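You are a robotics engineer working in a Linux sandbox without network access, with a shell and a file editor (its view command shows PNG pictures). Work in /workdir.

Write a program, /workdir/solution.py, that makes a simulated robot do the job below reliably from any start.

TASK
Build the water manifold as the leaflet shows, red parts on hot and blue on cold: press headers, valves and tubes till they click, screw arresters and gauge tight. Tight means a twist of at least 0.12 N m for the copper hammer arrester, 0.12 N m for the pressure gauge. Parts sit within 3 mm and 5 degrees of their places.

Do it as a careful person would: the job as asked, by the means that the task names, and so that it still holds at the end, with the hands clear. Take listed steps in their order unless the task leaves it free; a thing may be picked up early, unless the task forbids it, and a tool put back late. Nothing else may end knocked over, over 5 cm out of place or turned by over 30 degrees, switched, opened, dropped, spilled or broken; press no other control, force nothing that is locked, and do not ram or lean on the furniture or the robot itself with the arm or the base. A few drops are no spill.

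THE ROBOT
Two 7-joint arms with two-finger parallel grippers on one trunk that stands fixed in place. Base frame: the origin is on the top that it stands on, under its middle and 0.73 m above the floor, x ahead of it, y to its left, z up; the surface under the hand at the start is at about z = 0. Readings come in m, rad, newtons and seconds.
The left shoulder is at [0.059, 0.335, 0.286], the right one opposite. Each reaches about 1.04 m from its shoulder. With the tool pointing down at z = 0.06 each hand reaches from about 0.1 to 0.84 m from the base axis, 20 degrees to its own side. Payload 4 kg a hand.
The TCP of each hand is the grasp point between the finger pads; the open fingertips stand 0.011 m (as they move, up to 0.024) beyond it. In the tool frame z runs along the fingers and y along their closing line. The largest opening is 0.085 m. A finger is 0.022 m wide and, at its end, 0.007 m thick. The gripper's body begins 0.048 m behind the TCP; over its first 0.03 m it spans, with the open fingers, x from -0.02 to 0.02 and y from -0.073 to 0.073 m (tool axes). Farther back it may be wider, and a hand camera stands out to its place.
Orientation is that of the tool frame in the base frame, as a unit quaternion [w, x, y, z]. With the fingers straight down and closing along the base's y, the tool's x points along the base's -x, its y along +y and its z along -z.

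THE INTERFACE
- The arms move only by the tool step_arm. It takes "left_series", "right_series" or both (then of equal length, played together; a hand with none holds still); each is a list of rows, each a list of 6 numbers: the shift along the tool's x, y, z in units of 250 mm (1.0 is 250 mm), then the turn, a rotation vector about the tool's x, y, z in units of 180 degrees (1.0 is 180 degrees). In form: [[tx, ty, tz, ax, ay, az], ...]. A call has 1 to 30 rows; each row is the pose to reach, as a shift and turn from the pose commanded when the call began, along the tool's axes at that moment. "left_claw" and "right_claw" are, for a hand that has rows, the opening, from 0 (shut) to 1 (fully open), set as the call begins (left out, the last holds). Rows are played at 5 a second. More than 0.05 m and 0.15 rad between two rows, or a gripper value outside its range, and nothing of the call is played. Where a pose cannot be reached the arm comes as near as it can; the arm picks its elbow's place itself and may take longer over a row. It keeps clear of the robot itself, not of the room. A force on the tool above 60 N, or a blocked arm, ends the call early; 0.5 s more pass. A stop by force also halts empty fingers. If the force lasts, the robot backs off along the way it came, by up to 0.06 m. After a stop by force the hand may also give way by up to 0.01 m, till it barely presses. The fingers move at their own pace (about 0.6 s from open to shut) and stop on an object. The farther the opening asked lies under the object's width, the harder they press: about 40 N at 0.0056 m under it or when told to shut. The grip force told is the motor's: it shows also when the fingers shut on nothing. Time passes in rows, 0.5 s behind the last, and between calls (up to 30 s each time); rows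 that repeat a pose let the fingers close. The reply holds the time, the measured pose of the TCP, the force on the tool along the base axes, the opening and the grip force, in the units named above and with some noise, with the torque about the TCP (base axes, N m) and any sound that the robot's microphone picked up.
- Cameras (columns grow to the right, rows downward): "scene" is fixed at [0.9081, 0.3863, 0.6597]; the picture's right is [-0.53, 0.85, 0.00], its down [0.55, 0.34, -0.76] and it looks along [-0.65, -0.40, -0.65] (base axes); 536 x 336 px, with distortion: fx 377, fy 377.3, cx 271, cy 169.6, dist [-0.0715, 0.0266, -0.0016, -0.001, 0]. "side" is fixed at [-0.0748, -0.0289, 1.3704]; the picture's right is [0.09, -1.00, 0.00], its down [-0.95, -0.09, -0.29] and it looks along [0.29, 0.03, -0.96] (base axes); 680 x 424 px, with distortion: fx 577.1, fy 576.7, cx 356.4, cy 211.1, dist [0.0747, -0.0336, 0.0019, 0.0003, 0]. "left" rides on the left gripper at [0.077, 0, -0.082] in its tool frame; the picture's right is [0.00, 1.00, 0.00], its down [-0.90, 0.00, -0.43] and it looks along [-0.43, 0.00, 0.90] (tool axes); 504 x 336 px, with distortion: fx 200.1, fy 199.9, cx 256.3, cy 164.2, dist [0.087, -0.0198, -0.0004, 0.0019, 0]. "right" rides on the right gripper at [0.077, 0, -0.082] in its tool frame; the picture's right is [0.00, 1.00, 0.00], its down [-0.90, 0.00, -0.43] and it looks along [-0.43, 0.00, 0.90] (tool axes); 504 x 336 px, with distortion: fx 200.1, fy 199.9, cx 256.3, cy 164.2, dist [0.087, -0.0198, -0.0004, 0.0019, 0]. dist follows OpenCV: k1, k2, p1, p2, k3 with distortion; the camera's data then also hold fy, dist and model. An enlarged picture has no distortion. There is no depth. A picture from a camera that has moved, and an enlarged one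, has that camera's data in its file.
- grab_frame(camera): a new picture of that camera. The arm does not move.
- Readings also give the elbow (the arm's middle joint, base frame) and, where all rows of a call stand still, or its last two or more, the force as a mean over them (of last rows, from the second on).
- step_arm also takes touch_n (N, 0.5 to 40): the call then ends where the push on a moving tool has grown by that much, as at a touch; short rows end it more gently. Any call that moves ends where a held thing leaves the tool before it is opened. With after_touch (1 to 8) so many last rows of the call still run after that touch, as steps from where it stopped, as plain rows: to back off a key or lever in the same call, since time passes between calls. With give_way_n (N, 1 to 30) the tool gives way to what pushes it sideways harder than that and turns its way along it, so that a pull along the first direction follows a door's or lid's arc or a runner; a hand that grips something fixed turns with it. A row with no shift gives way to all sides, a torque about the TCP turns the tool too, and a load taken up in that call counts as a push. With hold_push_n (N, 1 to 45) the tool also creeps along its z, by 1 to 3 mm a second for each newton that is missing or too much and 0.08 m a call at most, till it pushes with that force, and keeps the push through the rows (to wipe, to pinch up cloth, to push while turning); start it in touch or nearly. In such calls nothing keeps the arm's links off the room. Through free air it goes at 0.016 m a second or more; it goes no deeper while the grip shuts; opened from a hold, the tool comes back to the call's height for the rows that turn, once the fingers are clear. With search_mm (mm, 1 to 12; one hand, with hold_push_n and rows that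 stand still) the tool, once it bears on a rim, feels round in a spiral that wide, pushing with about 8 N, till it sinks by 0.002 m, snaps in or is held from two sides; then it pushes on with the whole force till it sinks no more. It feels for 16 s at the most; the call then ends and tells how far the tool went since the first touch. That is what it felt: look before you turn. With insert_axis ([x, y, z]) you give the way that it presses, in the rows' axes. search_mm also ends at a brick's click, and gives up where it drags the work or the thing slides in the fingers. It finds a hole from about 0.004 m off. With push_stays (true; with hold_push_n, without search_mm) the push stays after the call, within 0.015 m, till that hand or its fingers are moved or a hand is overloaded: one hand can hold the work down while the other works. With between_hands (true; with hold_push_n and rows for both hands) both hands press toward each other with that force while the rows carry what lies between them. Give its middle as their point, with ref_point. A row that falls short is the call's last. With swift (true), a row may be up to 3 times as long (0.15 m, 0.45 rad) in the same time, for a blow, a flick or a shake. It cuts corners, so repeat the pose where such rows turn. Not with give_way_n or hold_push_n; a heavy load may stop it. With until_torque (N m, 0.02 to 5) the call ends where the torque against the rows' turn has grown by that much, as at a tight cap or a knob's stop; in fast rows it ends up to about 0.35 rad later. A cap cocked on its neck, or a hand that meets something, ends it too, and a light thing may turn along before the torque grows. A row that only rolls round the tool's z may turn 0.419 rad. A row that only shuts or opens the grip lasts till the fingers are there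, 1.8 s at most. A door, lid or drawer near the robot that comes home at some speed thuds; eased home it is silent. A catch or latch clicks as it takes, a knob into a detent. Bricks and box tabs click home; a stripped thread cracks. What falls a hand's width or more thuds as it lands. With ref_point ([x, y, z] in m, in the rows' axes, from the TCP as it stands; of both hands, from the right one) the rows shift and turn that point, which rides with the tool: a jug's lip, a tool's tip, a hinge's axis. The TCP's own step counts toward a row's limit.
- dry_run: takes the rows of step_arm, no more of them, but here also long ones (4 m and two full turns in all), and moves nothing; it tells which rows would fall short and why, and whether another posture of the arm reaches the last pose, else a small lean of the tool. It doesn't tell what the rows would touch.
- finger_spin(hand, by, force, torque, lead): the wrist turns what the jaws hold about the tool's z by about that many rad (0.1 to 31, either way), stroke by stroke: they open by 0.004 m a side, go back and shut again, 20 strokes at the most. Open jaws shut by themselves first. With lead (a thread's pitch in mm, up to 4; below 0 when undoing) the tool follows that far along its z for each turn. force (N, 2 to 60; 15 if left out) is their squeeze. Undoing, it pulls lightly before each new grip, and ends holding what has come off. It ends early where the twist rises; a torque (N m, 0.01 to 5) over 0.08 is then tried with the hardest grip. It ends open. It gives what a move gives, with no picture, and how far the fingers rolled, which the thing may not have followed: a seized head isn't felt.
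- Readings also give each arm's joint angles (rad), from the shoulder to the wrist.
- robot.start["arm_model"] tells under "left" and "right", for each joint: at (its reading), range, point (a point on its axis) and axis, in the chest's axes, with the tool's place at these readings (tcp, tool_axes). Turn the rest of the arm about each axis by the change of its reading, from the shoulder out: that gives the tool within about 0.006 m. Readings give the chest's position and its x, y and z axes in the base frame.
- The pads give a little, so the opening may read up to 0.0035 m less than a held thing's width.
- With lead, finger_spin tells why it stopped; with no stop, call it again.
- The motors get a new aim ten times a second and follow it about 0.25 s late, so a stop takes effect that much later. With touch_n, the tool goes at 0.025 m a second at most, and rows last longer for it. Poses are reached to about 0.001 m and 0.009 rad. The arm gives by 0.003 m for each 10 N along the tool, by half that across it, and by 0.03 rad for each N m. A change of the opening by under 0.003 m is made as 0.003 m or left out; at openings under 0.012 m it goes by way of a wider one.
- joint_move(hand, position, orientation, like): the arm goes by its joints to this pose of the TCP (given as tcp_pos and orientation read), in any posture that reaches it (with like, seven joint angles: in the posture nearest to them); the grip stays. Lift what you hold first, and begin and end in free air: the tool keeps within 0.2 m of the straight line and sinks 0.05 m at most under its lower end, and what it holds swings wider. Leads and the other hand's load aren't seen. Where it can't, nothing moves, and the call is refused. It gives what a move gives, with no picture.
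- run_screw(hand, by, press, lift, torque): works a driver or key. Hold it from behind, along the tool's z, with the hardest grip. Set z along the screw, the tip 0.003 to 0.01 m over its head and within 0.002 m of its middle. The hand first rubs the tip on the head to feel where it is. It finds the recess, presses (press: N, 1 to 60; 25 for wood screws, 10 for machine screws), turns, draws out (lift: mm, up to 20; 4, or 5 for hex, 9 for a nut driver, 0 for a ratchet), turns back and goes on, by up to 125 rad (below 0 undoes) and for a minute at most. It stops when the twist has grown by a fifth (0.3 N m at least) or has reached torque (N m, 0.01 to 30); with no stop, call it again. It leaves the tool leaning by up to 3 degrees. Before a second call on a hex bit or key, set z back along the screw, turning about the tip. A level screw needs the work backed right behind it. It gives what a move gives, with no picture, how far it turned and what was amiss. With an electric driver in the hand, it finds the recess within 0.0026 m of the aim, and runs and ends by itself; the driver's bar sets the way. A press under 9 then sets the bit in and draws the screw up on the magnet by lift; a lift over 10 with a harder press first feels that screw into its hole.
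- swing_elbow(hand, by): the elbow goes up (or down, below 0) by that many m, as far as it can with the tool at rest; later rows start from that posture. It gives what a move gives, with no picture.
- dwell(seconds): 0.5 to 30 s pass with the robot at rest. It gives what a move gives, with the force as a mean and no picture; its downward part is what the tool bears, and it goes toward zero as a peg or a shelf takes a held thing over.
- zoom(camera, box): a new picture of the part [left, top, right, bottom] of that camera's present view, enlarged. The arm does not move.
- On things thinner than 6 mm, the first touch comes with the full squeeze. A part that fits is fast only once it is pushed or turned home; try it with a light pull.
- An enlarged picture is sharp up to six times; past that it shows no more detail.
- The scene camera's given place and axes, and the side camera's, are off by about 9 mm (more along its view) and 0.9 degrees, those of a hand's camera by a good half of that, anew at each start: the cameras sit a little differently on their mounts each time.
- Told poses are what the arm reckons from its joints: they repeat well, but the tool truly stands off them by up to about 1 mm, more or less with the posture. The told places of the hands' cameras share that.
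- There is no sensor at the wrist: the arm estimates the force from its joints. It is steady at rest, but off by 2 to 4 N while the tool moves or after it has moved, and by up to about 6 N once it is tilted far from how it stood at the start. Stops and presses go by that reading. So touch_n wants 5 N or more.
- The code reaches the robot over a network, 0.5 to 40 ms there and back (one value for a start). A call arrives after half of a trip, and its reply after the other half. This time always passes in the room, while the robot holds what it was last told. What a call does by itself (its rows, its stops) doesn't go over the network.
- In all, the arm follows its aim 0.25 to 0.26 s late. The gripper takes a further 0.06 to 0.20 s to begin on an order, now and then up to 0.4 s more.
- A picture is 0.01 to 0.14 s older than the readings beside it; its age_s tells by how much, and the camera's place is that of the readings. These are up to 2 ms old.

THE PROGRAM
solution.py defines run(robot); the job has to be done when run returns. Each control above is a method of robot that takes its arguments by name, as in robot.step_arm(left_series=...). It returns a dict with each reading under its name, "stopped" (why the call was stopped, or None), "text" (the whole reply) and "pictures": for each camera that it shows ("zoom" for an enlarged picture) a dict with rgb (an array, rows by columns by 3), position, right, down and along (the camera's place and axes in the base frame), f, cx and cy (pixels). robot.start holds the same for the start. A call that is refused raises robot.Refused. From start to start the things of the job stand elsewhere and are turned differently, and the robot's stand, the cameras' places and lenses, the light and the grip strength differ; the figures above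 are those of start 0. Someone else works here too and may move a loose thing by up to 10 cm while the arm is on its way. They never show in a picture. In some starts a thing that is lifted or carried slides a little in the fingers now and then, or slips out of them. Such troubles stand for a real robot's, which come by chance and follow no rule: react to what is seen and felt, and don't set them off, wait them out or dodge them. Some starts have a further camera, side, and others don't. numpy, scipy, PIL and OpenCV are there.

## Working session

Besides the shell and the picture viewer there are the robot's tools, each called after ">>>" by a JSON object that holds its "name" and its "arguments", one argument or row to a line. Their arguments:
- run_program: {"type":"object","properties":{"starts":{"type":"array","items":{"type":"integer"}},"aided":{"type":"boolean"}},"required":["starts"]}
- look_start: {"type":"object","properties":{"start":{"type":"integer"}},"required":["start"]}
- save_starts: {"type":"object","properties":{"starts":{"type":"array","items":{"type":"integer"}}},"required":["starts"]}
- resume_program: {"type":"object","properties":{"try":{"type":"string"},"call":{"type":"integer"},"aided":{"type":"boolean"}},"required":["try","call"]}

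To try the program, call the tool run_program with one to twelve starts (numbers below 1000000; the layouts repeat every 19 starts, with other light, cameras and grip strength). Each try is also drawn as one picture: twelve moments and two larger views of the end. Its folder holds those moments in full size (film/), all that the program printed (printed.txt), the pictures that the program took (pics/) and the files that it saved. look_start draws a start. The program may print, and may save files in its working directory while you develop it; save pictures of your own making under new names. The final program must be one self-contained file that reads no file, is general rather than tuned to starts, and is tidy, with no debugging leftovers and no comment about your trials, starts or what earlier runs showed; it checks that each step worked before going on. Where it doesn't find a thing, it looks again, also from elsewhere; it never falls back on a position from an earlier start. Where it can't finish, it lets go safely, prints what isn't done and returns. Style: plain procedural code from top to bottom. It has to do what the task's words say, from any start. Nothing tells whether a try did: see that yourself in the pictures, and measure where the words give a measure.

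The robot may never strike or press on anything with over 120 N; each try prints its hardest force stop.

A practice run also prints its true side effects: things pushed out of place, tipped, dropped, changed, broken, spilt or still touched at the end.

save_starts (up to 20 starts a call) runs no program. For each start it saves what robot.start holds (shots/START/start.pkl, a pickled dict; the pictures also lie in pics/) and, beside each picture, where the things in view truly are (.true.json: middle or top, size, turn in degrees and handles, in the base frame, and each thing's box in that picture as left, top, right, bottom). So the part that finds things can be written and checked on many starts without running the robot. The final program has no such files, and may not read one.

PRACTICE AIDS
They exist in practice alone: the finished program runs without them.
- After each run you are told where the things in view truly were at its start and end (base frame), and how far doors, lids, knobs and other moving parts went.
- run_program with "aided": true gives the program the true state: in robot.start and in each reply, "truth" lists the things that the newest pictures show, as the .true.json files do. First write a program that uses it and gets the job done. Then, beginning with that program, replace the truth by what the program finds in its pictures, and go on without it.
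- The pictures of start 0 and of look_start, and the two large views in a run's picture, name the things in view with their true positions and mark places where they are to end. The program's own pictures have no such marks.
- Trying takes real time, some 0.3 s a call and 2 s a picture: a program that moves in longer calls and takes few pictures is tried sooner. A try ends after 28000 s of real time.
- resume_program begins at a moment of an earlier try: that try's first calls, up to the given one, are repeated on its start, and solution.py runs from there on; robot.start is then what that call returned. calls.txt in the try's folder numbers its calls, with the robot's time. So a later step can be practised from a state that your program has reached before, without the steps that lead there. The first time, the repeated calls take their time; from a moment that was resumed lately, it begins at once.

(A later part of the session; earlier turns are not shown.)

View /workdir/tmp/ends.png

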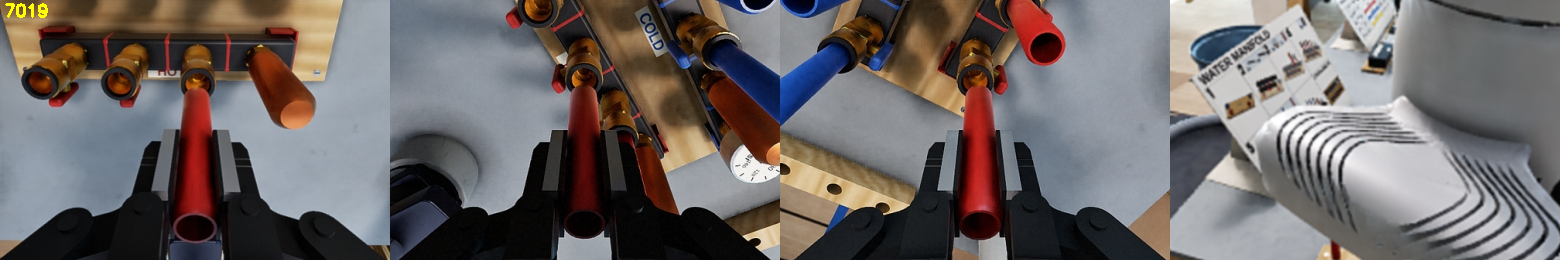

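View /workdir/tmp/o.png

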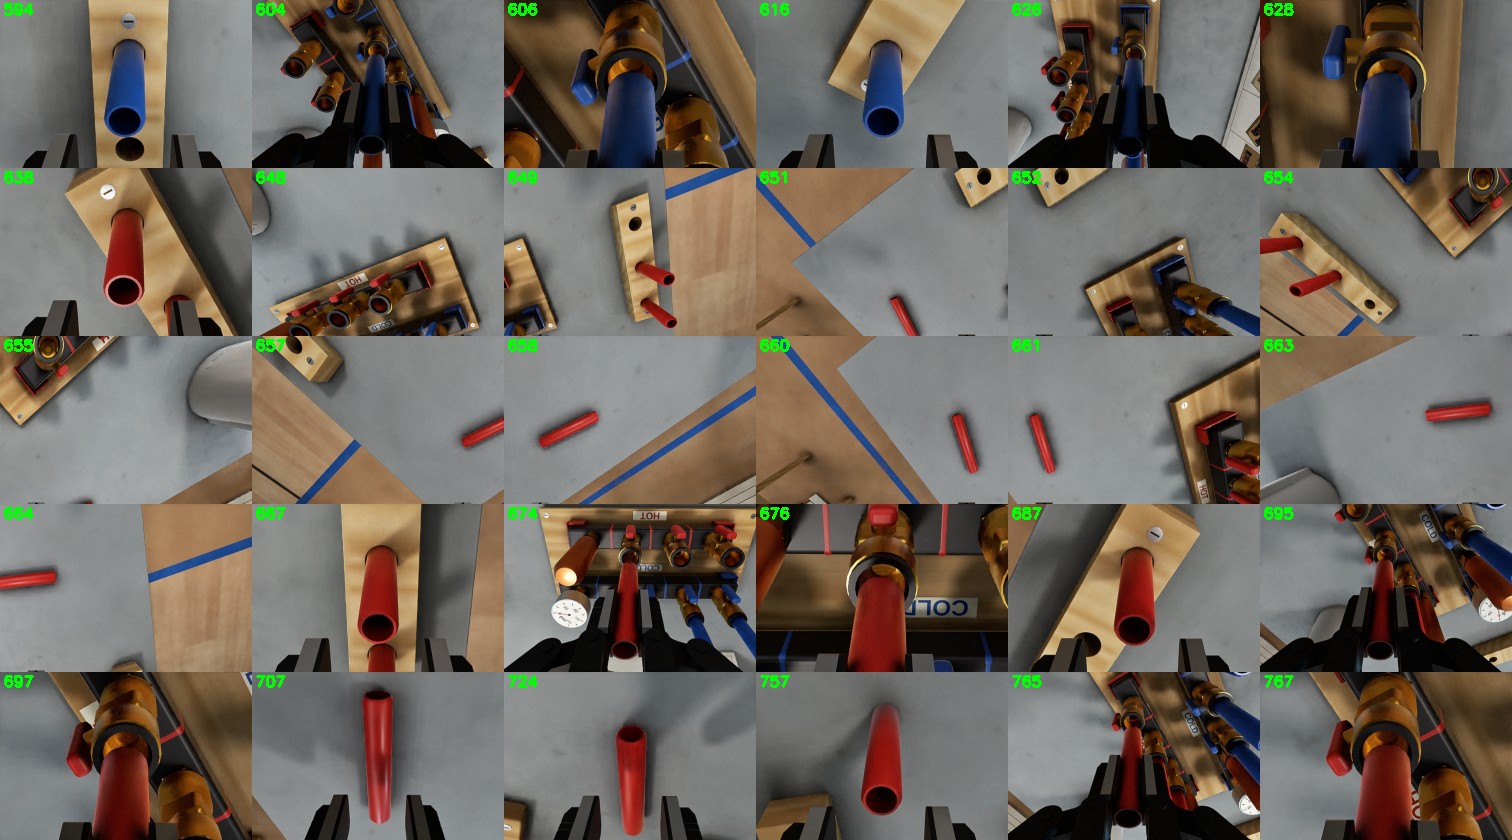

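```bash
cd /workdir && cmp solution.py old/final_e.py && echo same && python -m py_compile solution.py && wc -l solution.py && grep -nE "open\(|pickle|truth|imwrite|\.save\(|np\.load|start [0-9]|trial|debug" solution.py | head -20; ls runs | tail -26
```

```text
same
1868 solution.py
901:        trials = np.array([twist(frame, size * values) @ pose for values in steps])
902:        scores = likeness(name, trials, pictures) + 50 * np.minimum(leeway(name, trials, things, 2) + 0.0015, 0)
903:        pose = trials[scores.argmax()]
1027:    told, trials = state["mount"][hand], []
1033:        trials.append((score - 0.01 * norm((inv(told) @ state["mount"][hand])[:3, 3] / [0.004, 0.004, 0.008]) ** 2, state["mount"][hand]))
1034:    state["mount"][hand] = max(trials, key=lambda trial: trial[0])[1]
1041:    pose, mounts, trials = board["pose"], state["mount"], []
1045:        trials.append((share, board["pose"], state["mount"]))
1048:    _, board["pose"], state["mount"] = max(trials, key=lambda trial: trial[0])
037_start7009
037_start7010
038_start7011
038_start7012
038_start7013
038_start7014
038_start7015
038_start7016
038_start7020
038_start7022
038_start7023
038_start7024
038_start7026
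038_start7029
039_start7017
039_start7018
039_start7019
039_start7021
039_start7025
039_start7027
039_start7028
039_start7039
039_start7041
039_start7043
039_start7045
039_start7048
```

```bash
cd /workdir && grep -nE "#" solution.py | head -80; grep -n "print(" solution.py | head -40
```

```text
66:# ---------------------------------------------------------------- what things look like (mm)
165:# The arms do not let a hand come closer to the stand than the berth.
167:# Round the board: the leaflet and the neighbouring work.
247:# ---------------------------------------------------------------- the arms
313:# ---------------------------------------------------------------- moving
530:# ---------------------------------------------------------------- seeing
659:        # The dial is told from other bright patches by the dimmer ring round it.
797:# ---------------------------------------------------------------- finding things
816:# The points by which each thing is first spotted, and their colours (None: the thing's own red or blue).
992:# Rounds of looking: from how far, at which places, and how well a sighting has to be rated after each.
1084:# ---------------------------------------------------------------- choosing a grasp
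1087:# Grasps from above: the point between the pads (mm), the width, the headings of the tool (degrees), and a cost.
1095:# Grasps across a lying part: the point between the pads, the width, the line that they have to close along, and a cost.
1374:# ---------------------------------------------------------------- handling the parts
1376:# Heights (m) of a part's foot over its place: where it meets the rim of what takes it, and where it bears before going home.
1379:GONE_IN = 0.0085  # a foot lower than this is past the rim
1438:    # A header's ports repeat: one that someone has moved could seem to fit a whole port further along.
1482:    # Which end is which does not show, so a part is taken to have turned as little as it could.
1730:        # It only clicks the right way up, and its two ends look alike.
1817:# ---------------------------------------------------------------- the job
1752:        print("Trying again:", trouble)
1771:                print("Trying again:", trouble)
1846:            print("While withdrawing:", trouble)
1865:        print("Stopped:", trouble)
1868:    print("Not done: " + ", ".join(missing) if missing else "The manifold is built.")
```

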